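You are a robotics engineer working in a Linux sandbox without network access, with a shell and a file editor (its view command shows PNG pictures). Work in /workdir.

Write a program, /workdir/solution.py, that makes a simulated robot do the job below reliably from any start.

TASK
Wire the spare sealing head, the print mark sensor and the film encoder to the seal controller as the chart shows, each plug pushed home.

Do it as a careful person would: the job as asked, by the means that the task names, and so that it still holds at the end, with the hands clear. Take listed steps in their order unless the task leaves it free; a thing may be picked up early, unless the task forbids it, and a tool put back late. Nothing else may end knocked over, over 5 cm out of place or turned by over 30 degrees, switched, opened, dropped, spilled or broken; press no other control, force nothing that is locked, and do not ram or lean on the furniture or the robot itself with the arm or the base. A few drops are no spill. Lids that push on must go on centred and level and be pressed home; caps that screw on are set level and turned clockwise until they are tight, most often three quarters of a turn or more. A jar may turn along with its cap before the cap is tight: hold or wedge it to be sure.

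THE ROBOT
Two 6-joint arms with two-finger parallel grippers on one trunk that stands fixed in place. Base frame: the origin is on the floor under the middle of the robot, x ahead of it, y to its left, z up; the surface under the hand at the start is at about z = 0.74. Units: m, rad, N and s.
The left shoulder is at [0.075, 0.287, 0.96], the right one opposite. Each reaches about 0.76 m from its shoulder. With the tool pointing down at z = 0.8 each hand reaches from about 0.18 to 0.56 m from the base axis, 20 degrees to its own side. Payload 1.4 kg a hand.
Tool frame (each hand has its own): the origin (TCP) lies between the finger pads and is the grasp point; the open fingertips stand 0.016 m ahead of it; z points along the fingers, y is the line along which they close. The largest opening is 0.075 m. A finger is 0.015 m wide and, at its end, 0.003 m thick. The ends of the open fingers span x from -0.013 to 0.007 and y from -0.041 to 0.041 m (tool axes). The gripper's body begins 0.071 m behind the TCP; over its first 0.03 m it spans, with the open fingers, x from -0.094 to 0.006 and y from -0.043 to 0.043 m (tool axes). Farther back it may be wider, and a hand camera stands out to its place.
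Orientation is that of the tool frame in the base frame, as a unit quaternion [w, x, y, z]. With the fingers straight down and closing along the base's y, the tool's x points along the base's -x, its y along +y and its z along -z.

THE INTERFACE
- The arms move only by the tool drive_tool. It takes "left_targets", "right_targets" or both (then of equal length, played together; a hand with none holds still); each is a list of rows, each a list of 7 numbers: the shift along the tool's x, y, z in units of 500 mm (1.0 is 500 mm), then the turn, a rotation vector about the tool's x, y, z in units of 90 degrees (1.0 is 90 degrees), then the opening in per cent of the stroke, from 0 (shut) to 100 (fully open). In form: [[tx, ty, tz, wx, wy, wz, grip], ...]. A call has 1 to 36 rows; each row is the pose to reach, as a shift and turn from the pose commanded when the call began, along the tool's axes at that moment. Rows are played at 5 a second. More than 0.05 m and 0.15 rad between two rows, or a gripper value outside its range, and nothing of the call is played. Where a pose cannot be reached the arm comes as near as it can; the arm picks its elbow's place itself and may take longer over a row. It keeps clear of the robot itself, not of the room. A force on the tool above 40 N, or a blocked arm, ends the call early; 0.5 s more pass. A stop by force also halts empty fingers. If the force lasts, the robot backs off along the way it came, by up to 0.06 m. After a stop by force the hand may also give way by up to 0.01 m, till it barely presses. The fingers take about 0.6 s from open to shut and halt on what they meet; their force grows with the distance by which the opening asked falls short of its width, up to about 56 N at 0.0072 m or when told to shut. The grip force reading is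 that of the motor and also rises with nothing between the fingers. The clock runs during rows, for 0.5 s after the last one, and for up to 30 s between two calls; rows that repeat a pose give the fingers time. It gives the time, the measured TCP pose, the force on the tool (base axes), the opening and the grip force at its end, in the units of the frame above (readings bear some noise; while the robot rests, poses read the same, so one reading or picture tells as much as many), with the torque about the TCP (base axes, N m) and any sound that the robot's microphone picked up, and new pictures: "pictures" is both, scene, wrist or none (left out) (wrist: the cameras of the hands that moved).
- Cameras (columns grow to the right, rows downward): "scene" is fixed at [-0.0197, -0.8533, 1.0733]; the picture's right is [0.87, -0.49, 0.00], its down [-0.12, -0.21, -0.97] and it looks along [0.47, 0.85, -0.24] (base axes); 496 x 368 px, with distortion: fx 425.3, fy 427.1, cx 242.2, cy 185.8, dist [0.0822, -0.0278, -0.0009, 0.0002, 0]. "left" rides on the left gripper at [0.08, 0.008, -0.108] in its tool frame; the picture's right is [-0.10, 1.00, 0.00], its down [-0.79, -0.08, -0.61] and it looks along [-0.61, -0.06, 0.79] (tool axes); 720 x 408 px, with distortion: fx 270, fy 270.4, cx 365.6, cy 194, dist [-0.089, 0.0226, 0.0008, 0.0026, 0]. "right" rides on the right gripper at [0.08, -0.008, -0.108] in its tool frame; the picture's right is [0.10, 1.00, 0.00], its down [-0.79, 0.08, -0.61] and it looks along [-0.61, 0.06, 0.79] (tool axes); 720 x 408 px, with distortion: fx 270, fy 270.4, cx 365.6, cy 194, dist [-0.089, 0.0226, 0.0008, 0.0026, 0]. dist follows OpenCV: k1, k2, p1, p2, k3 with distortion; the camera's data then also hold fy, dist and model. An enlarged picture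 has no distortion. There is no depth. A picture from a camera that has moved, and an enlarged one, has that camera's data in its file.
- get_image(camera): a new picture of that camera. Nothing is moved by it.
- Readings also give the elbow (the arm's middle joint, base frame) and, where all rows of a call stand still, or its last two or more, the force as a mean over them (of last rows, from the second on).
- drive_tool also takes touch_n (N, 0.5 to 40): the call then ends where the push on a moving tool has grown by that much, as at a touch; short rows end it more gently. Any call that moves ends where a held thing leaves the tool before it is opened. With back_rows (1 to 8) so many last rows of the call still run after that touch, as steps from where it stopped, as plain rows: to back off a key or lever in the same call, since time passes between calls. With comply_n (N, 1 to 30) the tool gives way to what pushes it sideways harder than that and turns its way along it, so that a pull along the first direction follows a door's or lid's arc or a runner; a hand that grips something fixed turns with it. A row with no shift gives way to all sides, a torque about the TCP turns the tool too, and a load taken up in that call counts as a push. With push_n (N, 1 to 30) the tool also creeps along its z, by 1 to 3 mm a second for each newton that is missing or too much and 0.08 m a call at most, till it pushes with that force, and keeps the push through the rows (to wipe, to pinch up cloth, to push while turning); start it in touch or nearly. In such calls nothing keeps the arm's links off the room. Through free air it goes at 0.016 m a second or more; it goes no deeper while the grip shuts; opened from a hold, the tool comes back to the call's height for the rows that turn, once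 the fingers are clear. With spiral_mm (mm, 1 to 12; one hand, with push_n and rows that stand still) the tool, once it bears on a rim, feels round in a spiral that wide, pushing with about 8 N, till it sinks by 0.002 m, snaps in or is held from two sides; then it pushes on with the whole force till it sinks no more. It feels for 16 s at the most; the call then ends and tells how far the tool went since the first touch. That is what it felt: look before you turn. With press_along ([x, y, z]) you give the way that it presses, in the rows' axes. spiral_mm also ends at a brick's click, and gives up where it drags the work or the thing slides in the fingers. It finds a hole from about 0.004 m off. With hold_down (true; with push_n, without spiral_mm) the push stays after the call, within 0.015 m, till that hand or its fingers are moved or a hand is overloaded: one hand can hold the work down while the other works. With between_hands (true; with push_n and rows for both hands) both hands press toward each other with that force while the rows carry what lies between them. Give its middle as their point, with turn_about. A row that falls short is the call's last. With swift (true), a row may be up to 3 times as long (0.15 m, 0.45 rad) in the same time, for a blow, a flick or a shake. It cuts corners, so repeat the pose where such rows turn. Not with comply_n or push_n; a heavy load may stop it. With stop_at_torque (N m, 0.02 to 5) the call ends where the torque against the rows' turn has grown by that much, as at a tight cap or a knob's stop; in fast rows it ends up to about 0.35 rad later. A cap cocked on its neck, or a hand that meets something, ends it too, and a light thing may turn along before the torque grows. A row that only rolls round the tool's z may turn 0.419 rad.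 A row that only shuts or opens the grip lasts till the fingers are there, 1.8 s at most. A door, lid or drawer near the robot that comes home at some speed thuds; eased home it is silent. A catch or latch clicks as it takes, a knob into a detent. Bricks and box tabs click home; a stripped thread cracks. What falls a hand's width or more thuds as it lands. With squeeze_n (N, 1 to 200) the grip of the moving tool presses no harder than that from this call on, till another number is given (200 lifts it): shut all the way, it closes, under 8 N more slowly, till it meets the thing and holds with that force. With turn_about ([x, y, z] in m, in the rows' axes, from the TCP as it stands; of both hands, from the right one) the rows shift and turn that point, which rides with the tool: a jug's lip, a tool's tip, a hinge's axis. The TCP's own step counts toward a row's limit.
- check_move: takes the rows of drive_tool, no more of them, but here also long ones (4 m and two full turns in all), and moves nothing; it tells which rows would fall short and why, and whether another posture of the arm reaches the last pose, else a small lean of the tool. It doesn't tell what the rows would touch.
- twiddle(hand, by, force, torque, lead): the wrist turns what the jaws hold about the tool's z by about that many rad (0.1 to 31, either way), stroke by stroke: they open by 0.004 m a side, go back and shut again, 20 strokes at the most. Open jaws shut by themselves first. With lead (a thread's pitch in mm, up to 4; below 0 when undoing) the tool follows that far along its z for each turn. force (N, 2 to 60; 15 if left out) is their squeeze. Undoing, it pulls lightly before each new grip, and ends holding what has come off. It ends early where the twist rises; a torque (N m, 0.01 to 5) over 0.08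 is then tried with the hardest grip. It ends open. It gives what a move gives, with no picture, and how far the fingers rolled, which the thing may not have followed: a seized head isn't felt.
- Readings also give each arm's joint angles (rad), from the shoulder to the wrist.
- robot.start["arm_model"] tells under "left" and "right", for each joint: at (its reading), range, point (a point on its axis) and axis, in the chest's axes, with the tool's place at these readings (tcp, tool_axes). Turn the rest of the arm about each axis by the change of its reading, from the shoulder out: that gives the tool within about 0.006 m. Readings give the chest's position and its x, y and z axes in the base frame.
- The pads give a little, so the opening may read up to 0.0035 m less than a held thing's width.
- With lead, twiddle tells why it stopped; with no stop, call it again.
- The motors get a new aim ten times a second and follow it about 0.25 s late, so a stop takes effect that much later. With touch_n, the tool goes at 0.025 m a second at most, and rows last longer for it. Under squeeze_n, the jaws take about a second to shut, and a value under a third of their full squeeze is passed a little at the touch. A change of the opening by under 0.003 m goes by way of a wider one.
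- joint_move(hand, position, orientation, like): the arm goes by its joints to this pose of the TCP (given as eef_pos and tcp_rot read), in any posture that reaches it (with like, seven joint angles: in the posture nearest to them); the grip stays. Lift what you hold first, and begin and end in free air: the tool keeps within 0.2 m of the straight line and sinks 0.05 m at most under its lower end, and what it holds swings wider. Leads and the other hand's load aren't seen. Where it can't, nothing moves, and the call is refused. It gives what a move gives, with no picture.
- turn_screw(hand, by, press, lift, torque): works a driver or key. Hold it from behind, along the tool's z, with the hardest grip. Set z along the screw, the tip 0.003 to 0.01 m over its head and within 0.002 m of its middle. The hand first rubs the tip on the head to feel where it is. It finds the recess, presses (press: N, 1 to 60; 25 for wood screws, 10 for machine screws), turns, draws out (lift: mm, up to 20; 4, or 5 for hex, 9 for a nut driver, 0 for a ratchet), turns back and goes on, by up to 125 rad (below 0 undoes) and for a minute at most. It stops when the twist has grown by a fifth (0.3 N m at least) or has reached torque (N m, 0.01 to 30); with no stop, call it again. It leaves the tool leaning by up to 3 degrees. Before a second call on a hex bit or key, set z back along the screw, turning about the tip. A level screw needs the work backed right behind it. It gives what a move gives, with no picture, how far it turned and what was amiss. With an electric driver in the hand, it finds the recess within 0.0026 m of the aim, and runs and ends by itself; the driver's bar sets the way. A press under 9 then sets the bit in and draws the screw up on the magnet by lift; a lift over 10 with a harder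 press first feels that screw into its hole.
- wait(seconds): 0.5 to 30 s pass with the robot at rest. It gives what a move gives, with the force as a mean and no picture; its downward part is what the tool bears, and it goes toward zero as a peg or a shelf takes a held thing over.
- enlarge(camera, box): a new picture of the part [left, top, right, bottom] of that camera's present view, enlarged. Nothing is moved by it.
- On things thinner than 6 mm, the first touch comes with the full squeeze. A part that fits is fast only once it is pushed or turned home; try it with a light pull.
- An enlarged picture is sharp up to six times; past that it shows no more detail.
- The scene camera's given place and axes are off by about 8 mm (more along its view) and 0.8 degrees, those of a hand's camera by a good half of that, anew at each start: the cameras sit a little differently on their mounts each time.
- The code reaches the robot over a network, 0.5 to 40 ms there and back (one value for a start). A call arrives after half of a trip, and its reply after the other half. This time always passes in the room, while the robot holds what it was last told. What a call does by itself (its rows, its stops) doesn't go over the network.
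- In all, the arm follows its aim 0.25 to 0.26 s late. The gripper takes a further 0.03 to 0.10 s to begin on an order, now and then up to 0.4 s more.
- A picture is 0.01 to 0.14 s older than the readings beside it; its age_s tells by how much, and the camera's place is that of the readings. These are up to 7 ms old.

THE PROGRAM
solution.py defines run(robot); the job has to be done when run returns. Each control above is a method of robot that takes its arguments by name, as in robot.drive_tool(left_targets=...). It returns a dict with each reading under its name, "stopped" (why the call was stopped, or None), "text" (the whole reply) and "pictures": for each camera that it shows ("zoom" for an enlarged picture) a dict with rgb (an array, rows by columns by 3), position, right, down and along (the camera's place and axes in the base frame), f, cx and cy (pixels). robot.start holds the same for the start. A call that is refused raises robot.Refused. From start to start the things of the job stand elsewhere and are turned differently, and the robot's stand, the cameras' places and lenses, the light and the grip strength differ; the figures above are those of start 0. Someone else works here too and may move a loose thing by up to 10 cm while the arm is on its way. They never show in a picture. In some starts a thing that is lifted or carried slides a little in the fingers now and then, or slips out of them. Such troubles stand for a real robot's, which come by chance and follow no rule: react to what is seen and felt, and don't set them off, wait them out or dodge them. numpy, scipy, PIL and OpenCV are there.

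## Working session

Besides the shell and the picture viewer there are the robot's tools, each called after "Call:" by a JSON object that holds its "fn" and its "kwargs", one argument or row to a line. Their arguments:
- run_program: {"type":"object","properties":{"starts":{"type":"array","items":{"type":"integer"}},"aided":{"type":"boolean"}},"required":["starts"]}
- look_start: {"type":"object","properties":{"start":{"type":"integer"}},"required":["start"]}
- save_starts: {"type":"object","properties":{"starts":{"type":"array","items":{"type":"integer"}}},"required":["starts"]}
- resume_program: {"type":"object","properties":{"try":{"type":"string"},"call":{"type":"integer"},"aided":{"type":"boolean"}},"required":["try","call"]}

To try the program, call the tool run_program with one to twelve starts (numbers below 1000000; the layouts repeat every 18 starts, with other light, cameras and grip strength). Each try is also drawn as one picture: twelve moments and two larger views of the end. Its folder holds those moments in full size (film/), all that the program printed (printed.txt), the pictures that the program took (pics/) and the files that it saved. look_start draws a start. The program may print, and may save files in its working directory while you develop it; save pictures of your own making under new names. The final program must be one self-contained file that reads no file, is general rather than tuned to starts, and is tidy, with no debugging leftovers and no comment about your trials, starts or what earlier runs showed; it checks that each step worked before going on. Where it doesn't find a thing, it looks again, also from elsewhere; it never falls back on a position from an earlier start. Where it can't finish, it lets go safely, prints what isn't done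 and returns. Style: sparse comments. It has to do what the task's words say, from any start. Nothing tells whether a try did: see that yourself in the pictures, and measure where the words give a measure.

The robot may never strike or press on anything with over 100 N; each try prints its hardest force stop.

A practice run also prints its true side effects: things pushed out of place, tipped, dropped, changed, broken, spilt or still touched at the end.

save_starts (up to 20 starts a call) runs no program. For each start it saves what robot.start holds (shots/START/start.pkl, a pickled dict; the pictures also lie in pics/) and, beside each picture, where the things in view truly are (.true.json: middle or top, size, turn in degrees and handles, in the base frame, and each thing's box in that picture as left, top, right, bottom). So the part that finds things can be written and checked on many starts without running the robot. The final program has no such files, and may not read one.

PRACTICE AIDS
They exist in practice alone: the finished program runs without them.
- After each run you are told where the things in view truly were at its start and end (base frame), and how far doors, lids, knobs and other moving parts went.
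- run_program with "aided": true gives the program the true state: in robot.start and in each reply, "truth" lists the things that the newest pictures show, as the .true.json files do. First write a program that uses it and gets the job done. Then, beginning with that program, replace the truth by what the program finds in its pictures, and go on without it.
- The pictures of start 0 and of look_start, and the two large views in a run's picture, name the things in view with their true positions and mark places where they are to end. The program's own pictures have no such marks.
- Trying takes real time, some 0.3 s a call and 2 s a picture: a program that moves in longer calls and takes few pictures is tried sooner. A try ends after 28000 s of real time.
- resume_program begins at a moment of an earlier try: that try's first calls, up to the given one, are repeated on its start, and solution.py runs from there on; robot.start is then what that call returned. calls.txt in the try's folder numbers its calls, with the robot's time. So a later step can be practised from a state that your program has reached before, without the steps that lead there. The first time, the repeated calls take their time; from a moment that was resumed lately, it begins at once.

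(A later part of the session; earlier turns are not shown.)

```bash
sed -n 1120,1540p /workdir/solution.py
```

```text
    # ------------------------------------------------------------ taking and laying down

    def plan(self, plug, goals, upright, hand):
        def allowed(grip):
            return ((grip.upright or not upright) and (grip.high or plug.colour not in self.pinched) and
                    (hand, grip.angles) not in self.tried_grips[plug.colour])
        return best_grip(hand, plug, self.plugs, fixed_boxes(self.seated), goals, allowed)

    def choose_hand(self, plug, goals, upright, hand=None):
        """The cost, grip and hand for a plug: the given hand, or that of the lead's side, unless the other does better."""
        margin, hand = (1.5, hand) if hand else (0.5, self.hands[SIDES[plug.colour]])
        other = self.hands[-hand.side]
        cost, grip = self.plan(plug, goals, upright, hand)
        if cost > margin and other.held is None:
            other_cost, other_grip = self.plan(plug, goals, upright, other)
            if other_cost + margin < cost:
                return other_cost, other_grip, other
        return cost, grip, hand

    def hover(self, plug, goals, upright):
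        """Brings a hand over a plug and settles the grip from there; gives the hand, the grip and the plug as seen."""
        cost, grip, hand = self.choose_hand(plug, goals, upright)
        limit = min(5.5 + 3 * self.tries["tug", plug.colour], NO_GRIP)
        for look in range(4):
            if cost >= limit:
                raise Cramped(plug)
            if hand.side != SIDES[plug.colour] or self.outward(plug) < 0:
                self.retire(self.hands[-hand.side], ASIDE)
            hand.opening, aimed, looking = grip.opening, plug.pose @ grip.tool, hand
            self.tried_grips[plug.colour].add((hand, grip.angles))
            hand.go(raised(aimed, 0.09), raised(aimed, 0.03))
            self.tried_grips[plug.colour].remove((hand, grip.angles))
            before, plug = plug, self.look_closely(hand, plug)
            if look == 0 or np.linalg.norm(middle(plug) - middle(before)) > 0.012:
                cost, grip, hand = self.choose_hand(plug, goals, upright, hand)
            if cost < limit and hand is looking:
                shift, turn = np.split(untwist(inv(aimed) @ plug.pose @ grip.tool), 2)
                if np.linalg.norm(shift) < 0.02 and np.linalg.norm(turn) < 20 * DEG:
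                    return hand, grip, plug
            looking.go(raised(aimed, 0.09))
            if hand is not looking:
                self.retire(looking)
        raise Setback("the plug does not lie still")

    def grasp(self, plug, goals, upright):
        hand, grip, plug = self.hover(plug, goals, upright)
        tool, hand.opening = plug.pose @ grip.tool, grip.opening
        self.tried_grips[plug.colour].add((hand, grip.angles))
        hand.go(raised(tool, 0.025), tool, step=0.012)
        miss = tool[:3, 3] - hand.tool()[:3, 3]
        if np.linalg.norm(miss) > 0.0025:
            with suppress(Setback):
                hand.correct(tool)
        hand.set_fingers(0)
        spare = hand.width - PLUGS[plug.colour][1] * MM
        self.pinched.discard(plug.colour)
        if spare > 0.0012:
            self.pinched.add(plug.colour)
        if not -0.0045 < spare <= 0.0012:
            hand.set_fingers(grip.opening)
            raise Setback("the fingers did not close on the plug alone")
        hand.colour, hand.held = plug.colour, inv(grip.square @ hand.camera_on_tool())
        return hand

    def pick(self, plug, goals, upright):
        hand = self.grasp(plug, goals, upright)
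        self.withdraw(hand)
        lifted = raised(hand.tool(), 0.045)
        hand.go(lifted, self.backed_off(lifted))
        self.tried_grips[plug.colour].clear()
        return hand

    def backed_off(self, tool):
        """The pose moved far enough from the faces for turning."""
        return pose(self.estimate.rig()[:3, 0] * min(0, -0.085 - self.in_rig(tool[:3, 3])[0])) @ tool

    def let_go(self, hand):
        hand.set_fingers(hand.width + RELEASE)
        hand.held = None
        hand.go(raised(hand.tool(), 0.09))

    def laying(self, hand, goals):
        """The tool's pose for laying the held plug down at the best of the goals."""
        if not goals:
            raise Setback("there is no place to lay the plug")
        tool = best_goal(hand, hand.hold(), goals)[1] @ hand.hold()
        lowest = apply(tool, gripper_points(round(hand.width + RELEASE, 3)))[:, 2].min()
        return raised(tool, max(0.001, TABLE + 0.002 - lowest))

    def lay(self, hand, goals):
        tool = self.laying(hand, goals)
        hand.go(raised(tool, 0.04), raised(tool, 0.01), tool, step=0.03)
        self.let_go(hand)

    def free_places(self, colour, T):
        """Uncluttered places near a plug where it is easy to take, as (cost, pose)."""
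        shot = self.overviews[self.hands[SIDES[colour]]]
        mask, (x, y, _) = leads_in(shot), self.in_rig(T[:3, 3])
        patch = np.array(list(product(np.linspace(-0.04, 0.012, 9), np.linspace(-0.03, 0.03, 13), [0])))
        places = []
        for back, step, turn in product((0.08, 0.11, 0.14, 0.17), (-0.08, -0.04, 0, 0.04, 0.08), range(-90, 91, 30)):
            yaw = wrap(heading(T) + turn * DEG)
            place = self.lying(colour, back, np.clip(y + step, -0.52, 0.52), yaw)
            if clearance(self.in_rig(apply(place, patch)), fixed_boxes(self.seated)) > 0.012:
                places.append((10 * np.hypot(x + back, step) + abs(turn) / 120 + shortfall(-abs(yaw), -60 * DEG, 40 * DEG) +
                               10 * crowding(shot, mask, apply(place, patch)), place))
        return places

    def shift(self, plug, goals):
        self.lay(self.pick(plug, goals, upright=False), goals)

    def tug(self, plug):
        """Pulls a cramped plug toward the open table by its cable."""
        self.tries["tug", plug.colour] += 1
        hand, options = self.hands[SIDES[plug.colour] if self.outward(plug) > -0.1 else -SIDES[plug.colour]], []
        away = self.estimate.rig()[:3, 0] * np.clip(self.back(plug) - 0.11, -0.07, 0.07)
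        for rank, piece in enumerate(cable_pieces(plug)):
            pull = pose(away - 0.03 * piece.pose[:3, 0])
            cost, grip = best_grip(hand, piece, self.plugs, fixed_boxes(self.seated), [(0, pull @ piece.pose)],
                                   lambda grip: not grip.high)
            if grip is not None:
                options.append((cost + rank / 2, piece.pose @ grip.tool, grip.opening, pull))
        if not options:
            raise Setback("there is no room to take the cable")
        _, tool, opening, pull = min(options, key=lambda option: option[0])
        self.retire(self.hands[-hand.side], ASIDE)
        hand.opening = opening
        hand.go(raised(tool, 0.09), raised(tool, 0.03))
        hand.sight_rig([hand.look()])
        hand.go(raised(tool, 0.025), tool, step=0.012)
        for depth in (0.001, 0.004, 0.007):
            hand.correct(raised(tool, -depth))
            hand.set_fingers(0)
            if hand.width > 0.0007:
                with suppress(Setback):
                    hand.go(raised(tool, 0.008), pull @ raised(tool, 0.008), step=0.015)
                break
            hand.set_fingers(opening)
        self.let_go(hand)

    def roll_over(self, hand):
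        """Lets go of the held plug so steeply that it comes to lie on its next side, by turns to the left and right."""
        self.tries["roll"] += 1
        roll = pose(turn=rot(((-1) ** self.tries["roll"] * 62 * DEG, 0, 0)))
        points = apply(roll @ hand.hold(), gripper_points(round(hand.width + RELEASE, 3)))
        places = [(cost, place @ roll) for cost, place in self.free_places(hand.colour, hand.camera() @ hand.held)
                  if clearance(self.in_rig(apply(place, points)), fixed_boxes(self.seated)) > 0.02]
        self.lay(hand, places)

    def places_aside(self, plug):
        """Places far out on its own side for an outer plug, beside the other lead of that side."""
        side = SIDES[plug.colour]
        beside = [p for p in self.plugs if SIDES[p.colour] == side and p.colour != plug.colour]
        other = max(beside, key=self.outward, default=plug)
        lane = 0.085 if self.back(plug) < self.back(other) else 0.16
        if self.outward(other) > 0.45:
            lane = 0.085 if self.back(other) > 0.12 else 0.16
        return [(abs(yaw - 70) / 40, self.lying(plug.colour, lane, side * 0.535, side * yaw * DEG))
                for yaw in (70, 90, 110, 130)]

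    def draw_out(self, *plugs):
        """Pulls leads out to their own sides by their outer plugs, one to a hand, so that they cannot interlock."""
        goals = [self.places_aside(plug) for plug in plugs]
        hands = [self.pick(plug, places, upright=False) for plug, places in zip(plugs, goals)]
        for hand, places in zip(hands, goals):
            hand.go(raised(self.laying(hand, places), 0.04), step=0.025)
        for hand, places in zip(hands, goals):
            self.lay(hand, places)
            self.drawn_out.add(hand.colour)

    # ------------------------------------------------------------ plugging in

    def tool_for(self, hand, y, depth):
        """The tool's pose with the held plug's pins that deep in the socket."""
        return self.estimate.socket(y) @ pose((depth - PLUGS[hand.colour][3] * MM, 0, 0)) @ hand.hold()

    def tip(self, hand, y=0):
        """Where the pins' tip is in a socket's frame: its depth, and how far it is off sideways and upward."""
        return apply(inv(self.estimate.socket(y)) @ hand.camera() @ hand.held, (PLUGS[hand.colour][3] * MM, 0, 0))

    def sight_tip(self, hand, y):
        if not self.sight_held(hand):
            raise Setback("the socket is not seen")
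        return self.tip(hand, y)

    def check_hold(self, hand, y):
        """The fingers must let the plug go home, and the camera must stay off the table."""
        tool = self.tool_for(hand, y, PLUGS[hand.colour][3] * MM)
        points = apply(tool, gripper_points(round(hand.width, 3)))
        room = clearance(self.in_rig(points), fixed_boxes(self.seated))
        if room < 0.001 or hand.hold()[2, 3] > 0.0225 or hand.reading_for(tool)[2] < 3 * DEG:
            raise Setback("the plug sits badly in the fingers")

    def line_up(self, hand, y, aside):
        """Brings the pins before their holes; the joints stick and slip, so each aim takes a few nudges."""
        def there(tip, within):
            return -0.007 < tip[0] and np.linalg.norm((tip - aside)[1:]) < within

        for _ in range(5):
            for gap in (0.006, 0.004, 0.004, 0.0035, 0.0035):
                hand.correct(pose(self.estimate.rig()[:3, :3] @ aside) @ self.tool_for(hand, y, -gap))
                if there(self.tip(hand, y), 0.0007):
                    break
            if there(self.sight_tip(hand, y), 0.001):
                return
        if np.linalg.norm(self.tip(hand, y)) > 0.02:
            raise Setback("the plug cannot be brought before its socket")

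    def press(self, hand, line, forces, ahead=0.001):
        """Pushes along the sockets' axis through the reading `line`.

        The joints are soft, so each is commanded ahead by what its share of the force bends it.
        """
        way = self.estimate.rig()[:3, 0]
        q = hand.chain.solve(pose(way * ((hand.read[:3, 3] - line[:3, 3]) @ way + ahead)) @ line, hand.q)[0]
        T, points, axes = hand.chain.forward(q)
        bend = np.cross(axes, (T @ inv(hand.hold()))[:3, 3] - points) @ way / STIFFNESS
        hand.follow([hand.chain.forward(q + force * bend)[0] for force in forces], turn=0.06, rest=0)
        if not hand.holds():
            raise Setback("the plug left the fingers")

    def enter(self, hand, line):
        """Feels gently whether the pins find their holes."""
        hand.follow([pose(self.estimate.rig()[:3, 0] * (0.003 - self.tip(hand)[0])) @ hand.command], rest=0)
        for force in (3.5, 6, 9):
            self.press(hand, line, [force])
        return self.tip(hand)[0] > 0.004

    def push_home(self, hand, y, line):
        """Presses harder and harder, and lets go once the plug is seen to be home; tells whether it did."""
        pins = PLUGS[hand.colour][3] * MM
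        for force in (20, 24, 28):
            self.press(hand, line, [12, force, force, force, 0], ahead=max(pins - self.tip(hand)[0], 0.001))
            short = pins - self.sight_tip(hand, y)[0]
            if short < 0.0035 and hand.snapped or short < 0.002 and force > 20:
                self.seated.append((hand.colour, y))
                self.let_go(hand)
                return True
            if short > 0.008:
                break
            self.check_hold(hand, y)
        return False

    def line_into(self, hand, y):
        return hand.reading_for(self.tool_for(hand, y, 0))[0]

    def withdraw(self, hand):
        """Draws the held plug straight back until its pins are clear of the faces."""
        line = hand.read
        for force in (0, 5, 10, 15):
            if self.tip(hand)[0] > -0.003:
                self.press(hand, line, [-force], ahead=-0.012)

    def plug_in(self, hand, y):
        self.sight_held(hand, JUST_TAKEN)
        self.check_hold(hand, y)
        before = self.tool_for(hand, y, -0.015)
        hand.go(self.backed_off(raised(before, 0.03)), raised(before, 0.005), before)
        for aside in np.array([(0, 0, 0), (0, 0.4, 0.6), (0, -0.5, -0.5)]) * MM:
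            self.sight_tip(hand, y)
            self.check_hold(hand, y)
            self.line_up(hand, y, aside)
            line, hand.snapped = self.line_into(hand, y), False
            if self.enter(hand, line) and self.push_home(hand, y, line):
                return
            hand.follow([hand.read], rest=0)
            self.withdraw(hand)
            hand.go(self.tool_for(hand, y, -0.015))
        raise Setback("the plug does not go in")

    def press_on(self, plug, y):
        """Takes hold of a plug that stands a little out of its socket and presses it home."""
        hand = self.grasp(plug, [(0, self.estimate.socket(y))], upright=True)
        hand.snapped = False
        self.sight_held(hand, JUST_TAKEN)
        self.check_hold(hand, y)
        self.tried_grips[plug.colour].clear()
        if not self.push_home(hand, y, self.line_into(hand, y)):
            raise Setback("the plug does not go home")

    def connect(self, plug, y):
        goals = [(0, self.estimate.socket(y))]
        if self.choose_hand(plug, goals, upright=True)[0] > 5:
            return self.shift(plug, self.free_places(plug.colour, plug.pose))
        hand = self.pick(plug, goals, upright=True)
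        # Only the blue plug has a flat connector, and on its side it is a millimetre narrower.
        if plug.colour == "blue" and hand.width < 0.01445:
            return self.roll_over(hand)
        self.plug_in(hand, y)

    def recover(self, hand):
        """Lays down what the hand holds, and lifts it clear."""
        if hand.holds():
            with suppress(Setback):
                self.withdraw(hand)
                hand.go(self.backed_off(hand.tool()))
                self.lay(hand, self.free_places(hand.colour, hand.camera() @ hand.held))
        if hand.holds():
            lowest = apply(hand.tool(), gripper_points(round(hand.width, 3)))[:, 2].min()
            hand.follow([raised(hand.read, min(0, TABLE + 0.006 - lowest))], touch_n=15)
        if hand.held is not None:
            hand.set_fingers(hand.width + RELEASE)
            hand.held = None
        if hand.tool()[2, 3] < TABLE + 0.1:
            with suppress(Setback):
                hand.go(raised(hand.tool(), TABLE + 0.11 - hand.tool()[2, 3]))

    # ------------------------------------------------------------ the order of work

    def attempt(self, method, *arguments):
        try:
            return method(*arguments)
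        except (Setback, self.robot.Refused, np.linalg.LinAlgError) as setback:
            print(f"Setback: {setback}.")
            for hand in self.hands.values():
                self.recover(hand)
            if isinstance(setback, Cramped):
                self.attempt(self.tug, setback.plug)

    def ends(self, colour):
        """A lead's loose plugs, the inner one first."""
        return sorted((plug for plug in self.plugs if plug.colour == colour), key=self.outward)

    def parting_steps(self):
        """The left leads are wired first, so a right one that lies over them would be caught in their loops."""
        whole = [colour for colour in SIDES if len(self.ends(colour)) == 2 and self.outward(self.ends(colour)[1]) > 0.1]
        if not whole:
            return
        shades = plan_view(self.overviews.values(), self.estimate.rig())
        for left, right in product(whole, whole):
            if SIDES[left] > SIDES[right] and lies_over(shades, self.estimate.rig(), self.ends(right), self.ends(left)):
                yield (left, right), self.draw_out, self.ends(right)[1], self.ends(left)[1]

    def wiring_steps(self, side):
        """What is left to do for a side's two leads: drawing out, the controller's ends, the devices' ends."""
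        steps = []
        for colour in (colour for colour in SIDES if SIDES[colour] == side and self.ends(colour)):
            inner, outer = self.ends(colour)[0], self.ends(colour)[-1]
            near, far = (y for c, y in SOCKETS if c == colour)
            loose = colour not in self.drawn_out | set(dict(self.seated)) and -0.1 < self.outward(outer) < 0.49
            hemmed_in = any(SIDES[c] != side for c, _ in self.seated) or self.back(outer) < 0.07
            stages = ((loose and hemmed_in, -self.outward(outer), (colour, self.draw_out, outer)),
                      ((colour, near) not in self.seated, self.back(inner), (near, self.connect, inner, near)),
                      ((colour, far) not in self.seated, abs(far), (far, self.connect, outer, far)))
            covered = False
            for stage, (needed, rank, step) in enumerate(stages):
                if needed:
                    covered |= is_covered(step[2])
                    steps.append(((covered, stage, rank), step))
        return [step for _, step in sorted(steps, key=lambda entry: entry[0])]

    def next_step(self):
        """The first step that has not been tried too often, as a method and its arguments."""
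        steps = [step for step in self.parting_steps() if self.tries[step[0]] < 2]
        steps += [*self.wiring_steps(1), *self.wiring_steps(-1)]
        for limit, (name, *step) in product((3, 6), steps):
            if self.tries[name] < limit:
                self.tries[name] += 1
                return step

    def inspect(self):
        """Looks at every socket anew; gives the plugs that sit in theirs but are not home."""
        unfinished = []
        self.retire_both()
        for side, places in ((1, (295, 225)), (1, (105, 35)), (-1, (-35, -105)), (-1, (-212, -314.7))):
            hand = self.hands[side]
            self.retire(self.hands[-side])
            hand.go(self.estimate.socket(np.mean(places)) @ pose((-0.03, 0, 0.1), leaning(25 * DEG)))
            wide = hand.look()
            for colour, y in (socket for socket in SOCKETS if socket[1] in places):
                close = hand.zoom(wide, apply(hand.rig_seen(), (-0.01, y * MM, 0.005)), 3)
                hand.sight_rig([wide, close])
                home = inv(hand.camera()) @ self.estimate.socket(y)
                seen, agreed = fit_plug(close, colour, home, (5, 0.7, 0.7, 2, 2, 2))
                short = -(inv(home) @ seen)[0, 3]
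                if (colour, y) in self.seated:
                    self.seated.remove((colour, y))
                if agreed > 0.3 and short < 0.001:
                    self.seated.append((colour, y))
                elif agreed > 0.3:
                    unfinished.append((Plug(colour, hand.camera() @ seen, wide), y))
        return unfinished

    def work(self):
        for hand in self.hands.values():
            if not any(self.attempt(self.prepare, hand) for _ in range(2)):
                return print("The devices were not found.")
        for _ in range(3):
            while len(self.seated) < len(SOCKETS):
                self.attempt(self.survey)
                step = self.next_step()
                if step is None:
                    break
                self.attempt(*step)
            unfinished = self.attempt(self.inspect)
            if unfinished == [] and len(self.seated) == len(SOCKETS):
                break
            for plug, y in unfinished or []:
                self.attempt(self.press_on, plug, y)
        self.attempt(self.retire_both)


def run(robot):
    job = Job(robot)
    try:
        job.work()
    except Exception as error:
        print(f"Stopped: {error!r}")
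        for hand in job.hands.values():
            with suppress(robot.Refused):
                job.recover(hand)
    for name, device in DEVICES.items():
        for colour, y in device["sockets"].items():
            if (colour, y) not in job.seated:
                print(f"Not done: the {colour} plug is not home in the {name}.")
```

Call:
{"fn": "run_program", "kwargs": {
  "starts": [5004,5023,5042,5061,5080,5099,5118,5137,5156,5175,5194,5213],
  "aided": false
}}

```text
start 5004: the program ran to its end; ended at 395 s after 292 calls; force stops 0; side effects: none; picture: runs/026_start5004/film.png
truly, at the start (base frame, m): green probe lead middle [0.413, 0.049, 0.743]; green plug middle [0.4, 0.276, 0.747], turned 4.0 degrees; green plug middle [0.421, -0.178, 0.747], turned -179.0 degrees; red heater lead middle [0.322, 0.066, 0.744]; red plug middle [0.302, 0.294, 0.748], turned 4.0 degrees; red plug middle [0.376, -0.156, 0.748], turned -157.0 degrees; blue encoder lead middle [0.334, -0.174, 0.743]; blue plug middle [0.352, 0.052, 0.747], turned -9.0 degrees; blue plug middle [0.327, -0.401, 0.747], turned 178.0 degrees; yellow eye lead middle [0.434, -0.159, 0.743]; yellow plug middle [0.442, 0.065, 0.747], turned -2.0 degrees; yellow plug middle [0.424, -0.383, 0.747], turned 176.0 degrees
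truly, at the end (base frame, m): green probe lead middle [0.381, 0.104, 0.758]; green plug middle [0.46, 0.165, 0.778], turned -90.0 degrees; green plug middle [0.46, 0.044, 0.778], turned -89.0 degrees; red heater lead middle [0.357, 0.105, 0.759]; red plug middle [0.463, 0.235, 0.778], turned -90.0 degrees; red plug middle [0.462, -0.025, 0.778], turned -90.0 degrees; blue encoder lead middle [0.359, -0.235, 0.763]; blue plug middle [0.459, -0.095, 0.778], turned -90.0 degrees; blue plug middle [0.459, -0.375, 0.778], turned -91.0 degrees; yellow eye lead middle [0.34, -0.216, 0.756]; yellow plug middle [0.458, -0.165, 0.778], turned -90.0 degrees; yellow plug middle [0.458, -0.272, 0.778], turned -90.0 degrees

start 5023: the program ran to its end; ended at 510 s after 361 calls; force stops 0; side effects: none; picture: runs/026_start5023/film.png
truly, at the start (base frame, m): green probe lead middle [0.41, 0.036, 0.743]; green plug middle [0.374, 0.261, 0.747], turned 6.0 degrees; green plug middle [0.446, -0.189, 0.747], turned -171.0 degrees; red heater lead middle [0.385, 0.062, 0.745]; red plug middle [0.431, 0.286, 0.748], turned -11.0 degrees; red plug middle [0.343, -0.163, 0.748], turned 170.0 degrees; blue encoder lead middle [0.303, -0.179, 0.743]; blue plug middle [0.266, 0.044, 0.747], turned 9.0 degrees; blue plug middle [0.34, -0.403, 0.747], turned -171.0 degrees; yellow eye lead middle [0.355, -0.086, 0.743]; yellow plug middle [0.348, 0.138, 0.747], turned 2.0 degrees; yellow plug middle [0.364, -0.311, 0.747], turned -178.0 degrees
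truly, at the end (base frame, m): green probe lead middle [0.382, 0.067, 0.762]; green plug middle [0.46, 0.165, 0.778], turned -90.0 degrees; green plug middle [0.46, 0.045, 0.778], turned -90.0 degrees; red heater lead middle [0.357, 0.105, 0.758]; red plug middle [0.463, 0.235, 0.778], turned -90.0 degrees; red plug middle [0.462, -0.025, 0.778], turned -90.0 degrees; blue encoder lead middle [0.359, -0.236, 0.763]; blue plug middle [0.459, -0.095, 0.778], turned -90.0 degrees; blue plug middle [0.459, -0.375, 0.778], turned -90.0 degrees; yellow eye lead middle [0.34, -0.216, 0.757]; yellow plug middle [0.458, -0.165, 0.778], turned -90.0 degrees; yellow plug middle [0.458, -0.272, 0.778], turned -90.0 degrees

start 5042: the program ran to its end; ended at 457 s after 347 calls; force stops 0; side effects: none; picture: runs/026_start5042/film.png
truly, at the start (base frame, m): green probe lead middle [0.428, 0.039, 0.743]; green plug middle [0.44, 0.265, 0.747], turned -3.0 degrees; green plug middle [0.417, -0.188, 0.747], turned 177.0 degrees; red heater lead middle [0.376, 0.174, 0.743]; red plug middle [0.413, 0.401, 0.748], turned -9.0 degrees; red plug middle [0.34, -0.053, 0.748], turned 171.0 degrees; blue encoder lead middle [0.295, 0.076, 0.743]; blue plug middle [0.288, 0.302, 0.747], turned 2.0 degrees; blue plug middle [0.303, -0.151, 0.747], turned -178.0 degrees; yellow eye lead middle [0.39, -0.084, 0.743]; yellow plug middle [0.361, 0.139, 0.748], turned 7.0 degrees; yellow plug middle [0.418, -0.307, 0.747], turned -173.0 degrees
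truly, at the end (base frame, m): green probe lead middle [0.349, 0.224, 0.759]; green plug middle [0.46, 0.265, 0.778], turned -90.0 degrees; green plug middle [0.46, 0.145, 0.778], turned -90.0 degrees; red heater lead middle [0.354, 0.205, 0.763]; red plug middle [0.463, 0.335, 0.778], turned -90.0 degrees; red plug middle [0.462, 0.075, 0.778], turned -90.0 degrees; blue encoder lead middle [0.359, -0.136, 0.763]; blue plug middle [0.459, 0.005, 0.778], turned -90.0 degrees; blue plug middle [0.459, -0.275, 0.778], turned -90.0 degrees; yellow eye lead middle [0.34, -0.117, 0.756]; yellow plug middle [0.458, -0.065, 0.778], turned -90.0 degrees; yellow plug middle [0.458, -0.172, 0.778], turned -90.0 degrees

start 5061: the program ran to its end; ended at 464 s after 350 calls; force stops 0; side effects: none; picture: runs/026_start5061/film.png
truly, at the start (base frame, m): green probe lead middle [0.438, 0.156, 0.743]; green plug middle [0.44, 0.383, 0.747], turned 0.0 degrees; green plug middle [0.439, -0.071, 0.747], turned -178.0 degrees; red heater lead middle [0.344, 0.144, 0.743]; red plug middle [0.356, 0.373, 0.748], turned -3.0 degrees; red plug middle [0.331, -0.086, 0.748], turned 177.0 degrees; blue encoder lead middle [0.3, -0.01, 0.743]; blue plug middle [0.289, 0.216, 0.747], turned 3.0 degrees; blue plug middle [0.312, -0.237, 0.747], turned -177.0 degrees; yellow eye lead middle [0.409, -0.043, 0.743]; yellow plug middle [0.382, 0.18, 0.747], turned 8.0 degrees; yellow plug middle [0.444, -0.266, 0.747], turned -172.0 degrees
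truly, at the end (base frame, m): green probe lead middle [0.341, 0.214, 0.758]; green plug middle [0.46, 0.265, 0.778], turned -90.0 degrees; green plug middle [0.46, 0.145, 0.778], turned -90.0 degrees; red heater lead middle [0.36, 0.201, 0.758]; red plug middle [0.462, 0.335, 0.778], turned -90.0 degrees; red plug middle [0.462, 0.075, 0.778], turned -90.0 degrees; blue encoder lead middle [0.36, -0.136, 0.763]; blue plug middle [0.459, 0.005, 0.778], turned -90.0 degrees; blue plug middle [0.46, -0.275, 0.778], turned -90.0 degrees; yellow eye lead middle [0.34, -0.118, 0.756]; yellow plug middle [0.458, -0.065, 0.778], turned -90.0 degrees; yellow plug middle [0.458, -0.172, 0.778], turned -90.0 degrees
Setback: the socket is not seen.

start 5080: the program ran to its end; ended at 417 s after 310 calls; force stops 0; side effects: none; picture: runs/026_start5080/film.png
truly, at the start (base frame, m): green probe lead middle [0.431, 0.082, 0.743]; green plug middle [0.417, 0.309, 0.747], turned 3.0 degrees; green plug middle [0.431, -0.145, 0.747], turned 171.0 degrees; red heater lead middle [0.312, 0.099, 0.743]; red plug middle [0.287, 0.327, 0.748], turned 6.0 degrees; red plug middle [0.337, -0.13, 0.748], turned -174.0 degrees; blue encoder lead middle [0.278, 0.017, 0.743]; blue plug middle [0.26, 0.243, 0.747], turned 5.0 degrees; blue plug middle [0.295, -0.209, 0.747], turned -175.0 degrees; yellow eye lead middle [0.441, -0.1, 0.744]; yellow plug middle [0.445, 0.124, 0.747], turned 1.0 degrees; yellow plug middle [0.44, -0.325, 0.747], turned 179.0 degrees
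truly, at the end (base frame, m): green probe lead middle [0.341, 0.211, 0.756]; green plug middle [0.46, 0.265, 0.778], turned -90.0 degrees; green plug middle [0.46, 0.145, 0.778], turned -90.0 degrees; red heater lead middle [0.355, 0.204, 0.762]; red plug middle [0.463, 0.335, 0.778], turned -90.0 degrees; red plug middle [0.463, 0.075, 0.778], turned -90.0 degrees; blue encoder lead middle [0.36, -0.136, 0.763]; blue plug middle [0.459, 0.005, 0.778], turned -90.0 degrees; blue plug middle [0.459, -0.275, 0.778], turned -90.0 degrees; yellow eye lead middle [0.34, -0.117, 0.756]; yellow plug middle [0.458, -0.065, 0.778], turned -90.0 degrees; yellow plug middle [0.458, -0.172, 0.778], turned -90.0 degrees

start 5099: the program ran to its end; ended at 437 s after 355 calls; force stops 0; side effects: none; picture: runs/026_start5099/film.png
truly, at the start (base frame, m): green probe lead middle [0.451, 0.033, 0.744]; green plug middle [0.408, 0.255, 0.747], turned 9.0 degrees; green plug middle [0.48, -0.189, 0.747], turned -178.0 degrees; red heater lead middle [0.368, 0.103, 0.743]; red plug middle [0.339, 0.331, 0.748], turned 7.0 degrees; red plug middle [0.397, -0.125, 0.748], turned -173.0 degrees; blue encoder lead middle [0.327, -0.097, 0.743]; blue plug middle [0.341, 0.129, 0.747], turned -3.0 degrees; blue plug middle [0.314, -0.323, 0.747], turned 177.0 degrees; yellow eye lead middle [0.442, -0.082, 0.743]; yellow plug middle [0.501, 0.132, 0.747], turned -25.0 degrees; yellow plug middle [0.425, -0.306, 0.747], turned 178.0 degrees
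truly, at the end (base frame, m): green probe lead middle [0.397, 0.17, 0.759]; green plug middle [0.51, 0.215, 0.778], turned -90.0 degrees; green plug middle [0.51, 0.095, 0.778], turned -90.0 degrees; red heater lead middle [0.405, 0.153, 0.761]; red plug middle [0.513, 0.285, 0.778], turned -90.0 degrees; red plug middle [0.512, 0.025, 0.778], turned -90.0 degrees; blue encoder lead middle [0.409, -0.186, 0.763]; blue plug middle [0.509, -0.045, 0.778], turned -90.0 degrees; blue plug middle [0.509, -0.325, 0.778], turned -90.0 degrees; yellow eye lead middle [0.39, -0.166, 0.756]; yellow plug middle [0.508, -0.115, 0.778], turned -90.0 degrees; yellow plug middle [0.508, -0.222, 0.778], turned -90.0 degrees

start 5118: the program ran to its end; ended at 463 s after 326 calls; force stops 0; side effects: none; picture: runs/026_start5118/film.png
truly, at the start (base frame, m): green probe lead middle [0.396, -0.063, 0.743]; green plug middle [0.364, 0.162, 0.747], turned 9.0 degrees; green plug middle [0.433, -0.287, 0.747], turned -170.0 degrees; red heater lead middle [0.335, 0.012, 0.743]; red plug middle [0.344, 0.241, 0.748], turned -2.0 degrees; red plug middle [0.304, -0.215, 0.748], turned 168.0 degrees; blue encoder lead middle [0.274, -0.168, 0.743]; blue plug middle [0.291, 0.058, 0.747], turned -4.0 degrees; blue plug middle [0.256, -0.394, 0.747], turned 176.0 degrees; yellow eye lead middle [0.349, -0.209, 0.743]; yellow plug middle [0.361, 0.016, 0.747], turned -2.0 degrees; yellow plug middle [0.333, -0.433, 0.747], turned 176.0 degrees
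truly, at the end (base frame, m): green probe lead middle [0.411, 0.019, 0.759]; green plug middle [0.46, 0.115, 0.778], turned -90.0 degrees; green plug middle [0.46, -0.005, 0.778], turned -90.0 degrees; red heater lead middle [0.357, 0.054, 0.758]; red plug middle [0.463, 0.185, 0.778], turned -90.0 degrees; red plug middle [0.462, -0.075, 0.778], turned -90.0 degrees; blue encoder lead middle [0.36, -0.286, 0.763]; blue plug middle [0.459, -0.145, 0.778], turned -90.0 degrees; blue plug middle [0.459, -0.425, 0.778], turned -90.0 degrees; yellow eye lead middle [0.34, -0.267, 0.756]; yellow plug middle [0.458, -0.215, 0.778], turned -90.0 degrees; yellow plug middle [0.458, -0.322, 0.778], turned -90.0 degrees

start 5137: the program ran to its end; ended at 486 s after 400 calls; force stops 0; side effects: none; picture: runs/026_start5137/film.png
truly, at the start (base frame, m): green probe lead middle [0.475, -0.065, 0.744]; green plug middle [0.478, 0.16, 0.747], turned 1.0 degrees; green plug middle [0.479, -0.29, 0.747], turned 180.0 degrees; red heater lead middle [0.387, 0.097, 0.743]; red plug middle [0.408, 0.325, 0.748], turned -15.0 degrees; red plug middle [0.378, -0.132, 0.748], turned 176.0 degrees; blue encoder lead middle [0.449, 0.025, 0.743]; blue plug middle [0.417, 0.249, 0.747], turned 3.0 degrees; blue plug middle [0.488, -0.197, 0.748], turned -168.0 degrees; yellow eye lead middle [0.407, -0.079, 0.743]; yellow plug middle [0.398, 0.146, 0.747], turned 2.0 degrees; yellow plug middle [0.416, -0.303, 0.747], turned -178.0 degrees
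truly, at the end (base frame, m): green probe lead middle [0.39, 0.162, 0.758]; green plug middle [0.51, 0.215, 0.778], turned -90.0 degrees; green plug middle [0.51, 0.095, 0.778], turned -90.0 degrees; red heater lead middle [0.406, 0.154, 0.758]; red plug middle [0.512, 0.285, 0.778], turned -90.0 degrees; red plug middle [0.512, 0.025, 0.778], turned -90.0 degrees; blue encoder lead middle [0.412, -0.186, 0.757]; blue plug middle [0.509, -0.045, 0.778], turned -90.0 degrees; blue plug middle [0.509, -0.325, 0.778], turned -90.0 degrees; yellow eye lead middle [0.39, -0.159, 0.758]; yellow plug middle [0.508, -0.115, 0.778], turned -90.0 degrees; yellow plug middle [0.508, -0.222, 0.778], turned -90.0 degrees

start 5156: the program ran to its end; ended at 470 s after 366 calls; force stops 0; side effects: none; picture: runs/026_start5156/film.png
truly, at the start (base frame, m): green probe lead middle [0.437, -0.11, 0.743]; green plug middle [0.438, 0.116, 0.747], turned 0.0 degrees; green plug middle [0.436, -0.337, 0.747], turned 180.0 degrees; red heater lead middle [0.31, -0.046, 0.744]; red plug middle [0.275, 0.181, 0.748], turned 6.0 degrees; red plug middle [0.358, -0.27, 0.748], turned -165.0 degrees; blue encoder lead middle [0.397, -0.254, 0.743]; blue plug middle [0.351, -0.034, 0.751], turned 10.0 degrees; blue plug middle [0.45, -0.474, 0.747], turned -167.0 degrees; yellow eye lead middle [0.337, -0.141, 0.743]; yellow plug middle [0.357, 0.083, 0.747], turned -5.0 degrees; yellow plug middle [0.317, -0.365, 0.747], turned 174.0 degrees
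truly, at the end (base frame, m): green probe lead middle [0.34, 0.054, 0.756]; green plug middle [0.46, 0.115, 0.778], turned -90.0 degrees; green plug middle [0.46, -0.005, 0.778], turned -90.0 degrees; red heater lead middle [0.356, 0.055, 0.762]; red plug middle [0.463, 0.185, 0.778], turned -90.0 degrees; red plug middle [0.462, -0.075, 0.778], turned -90.0 degrees; blue encoder lead middle [0.361, -0.287, 0.757]; blue plug middle [0.459, -0.146, 0.779], turned -89.0 degrees; blue plug middle [0.459, -0.425, 0.778], turned -90.0 degrees; yellow eye lead middle [0.34, -0.26, 0.758]; yellow plug middle [0.458, -0.215, 0.778], turned -90.0 degrees; yellow plug middle [0.458, -0.322, 0.778], turned -90.0 degrees

start 5175: the program ran to its end; ended at 458 s after 356 calls; force stops 0; side effects: none; picture: runs/026_start5175/film.png
truly, at the start (base frame, m): green probe lead middle [0.416, 0.059, 0.744]; green plug middle [0.414, 0.284, 0.747], turned 1.0 degrees; green plug middle [0.41, -0.165, 0.747], turned 179.0 degrees; red heater lead middle [0.346, 0.098, 0.743]; red plug middle [0.35, 0.328, 0.748], turned -1.0 degrees; red plug middle [0.341, -0.131, 0.748], turned 179.0 degrees; blue encoder lead middle [0.306, -0.214, 0.743]; blue plug middle [0.268, 0.009, 0.747], turned 10.0 degrees; blue plug middle [0.344, -0.438, 0.747], turned -170.0 degrees; yellow eye lead middle [0.424, -0.05, 0.744]; yellow plug middle [0.399, 0.17, 0.748], turned 12.0 degrees; yellow plug middle [0.445, -0.273, 0.747], turned -177.0 degrees
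truly, at the end (base frame, m): green probe lead middle [0.34, 0.11, 0.758]; green plug middle [0.46, 0.165, 0.778], turned -90.0 degrees; green plug middle [0.46, 0.045, 0.778], turned -90.0 degrees; red heater lead middle [0.356, 0.104, 0.758]; red plug middle [0.462, 0.235, 0.778], turned -90.0 degrees; red plug middle [0.462, -0.025, 0.778], turned -90.0 degrees; blue encoder lead middle [0.36, -0.236, 0.763]; blue plug middle [0.459, -0.095, 0.778], turned -90.0 degrees; blue plug middle [0.459, -0.375, 0.778], turned -90.0 degrees; yellow eye lead middle [0.34, -0.216, 0.756]; yellow plug middle [0.458, -0.165, 0.778], turned -90.0 degrees; yellow plug middle [0.458, -0.272, 0.778], turned -90.0 degrees

start 5194: the program ran to its end; ended at 460 s after 337 calls; force stops 0; side effects: none; picture: runs/026_start5194/film.png
truly, at the start (base frame, m): green probe lead middle [0.424, 0.109, 0.743]; green plug middle [0.432, 0.336, 0.747], turned -2.0 degrees; green plug middle [0.415, -0.118, 0.747], turned 178.0 degrees; red heater lead middle [0.33, 0.159, 0.743]; red plug middle [0.33, 0.388, 0.748], turned 1.0 degrees; red plug middle [0.304, -0.068, 0.748], turned 166.0 degrees; blue encoder lead middle [0.264, 0.094, 0.743]; blue plug middle [0.259, 0.32, 0.747], turned 1.0 degrees; blue plug middle [0.27, -0.132, 0.747], turned -179.0 degrees; yellow eye lead middle [0.361, 0.034, 0.743]; yellow plug middle [0.388, 0.258, 0.747], turned -7.0 degrees; yellow plug middle [0.333, -0.189, 0.747], turned 173.0 degrees
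truly, at the end (base frame, m): green probe lead middle [0.34, 0.21, 0.758]; green plug middle [0.46, 0.265, 0.778], turned -90.0 degrees; green plug middle [0.46, 0.145, 0.778], turned -90.0 degrees; red heater lead middle [0.356, 0.205, 0.758]; red plug middle [0.462, 0.335, 0.778], turned -90.0 degrees; red plug middle [0.462, 0.075, 0.778], turned -90.0 degrees; blue encoder lead middle [0.36, -0.136, 0.763]; blue plug middle [0.459, 0.005, 0.778], turned -90.0 degrees; blue plug middle [0.459, -0.275, 0.778], turned -90.0 degrees; yellow eye lead middle [0.34, -0.116, 0.756]; yellow plug middle [0.458, -0.065, 0.778], turned -90.0 degrees; yellow plug middle [0.458, -0.172, 0.778], turned -90.0 degrees

start 5213: the program ran to its end; ended at 436 s after 343 calls; force stops 0; side effects: none; picture: runs/026_start5213/film.png
truly, at the start (base frame, m): green probe lead middle [0.412, 0.109, 0.743]; green plug middle [0.393, 0.335, 0.747], turned 6.0 degrees; green plug middle [0.45, -0.113, 0.747], turned -164.0 degrees; red heater lead middle [0.301, 0.038, 0.743]; red plug middle [0.293, 0.267, 0.748], turned 2.0 degrees; red plug middle [0.309, -0.192, 0.748], turned -178.0 degrees; blue encoder lead middle [0.334, -0.136, 0.743]; blue plug middle [0.345, 0.09, 0.747], turned -3.0 degrees; blue plug middle [0.324, -0.362, 0.747], turned 177.0 degrees; yellow eye lead middle [0.429, -0.135, 0.743]; yellow plug middle [0.449, 0.088, 0.747], turned -3.0 degrees; yellow plug middle [0.408, -0.358, 0.747], turned 177.0 degrees
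truly, at the end (base frame, m): green probe lead middle [0.34, 0.159, 0.757]; green plug middle [0.46, 0.215, 0.778], turned -90.0 degrees; green plug middle [0.46, 0.095, 0.778], turned -90.0 degrees; red heater lead middle [0.355, 0.154, 0.762]; red plug middle [0.463, 0.285, 0.778], turned -90.0 degrees; red plug middle [0.462, 0.025, 0.778], turned -90.0 degrees; blue encoder lead middle [0.36, -0.186, 0.762]; blue plug middle [0.459, -0.045, 0.778], turned -90.0 degrees; blue plug middle [0.459, -0.325, 0.778], turned -90.0 degrees; yellow eye lead middle [0.34, -0.166, 0.756]; yellow plug middle [0.458, -0.115, 0.778], turned -90.0 degrees; yellow plug middle [0.458, -0.222, 0.778], turned -90.0 degrees
```

```bash
cd /workdir; ls runs | tail -14; wc -l solution.py; grep -c "log(" solution.py; grep -n -E "open\(|pickle|truth" solution.py | head; for d in runs/026_*; do echo "$d: $(cat $d/printed.txt | tr '\n' '|' | cut -c1-300)"; done
```

```text
025_start409
025_start429
026_start5004
026_start5023
026_start5042
026_start5061
026_start5080
026_start5099
026_start5118
026_start5137
026_start5156
026_start5175
026_start5194
026_start5213
1534 solution.py
3
runs/026_start5004: 
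runs/026_start5023: 
runs/026_start5042: 
runs/026_start5061: Setback: the socket is not seen.|
runs/026_start5080: 
runs/026_start5099: 
runs/026_start5118: 
runs/026_start5137: 
runs/026_start5156: 
runs/026_start5175: 
runs/026_start5194: 
runs/026_start5213: 
```

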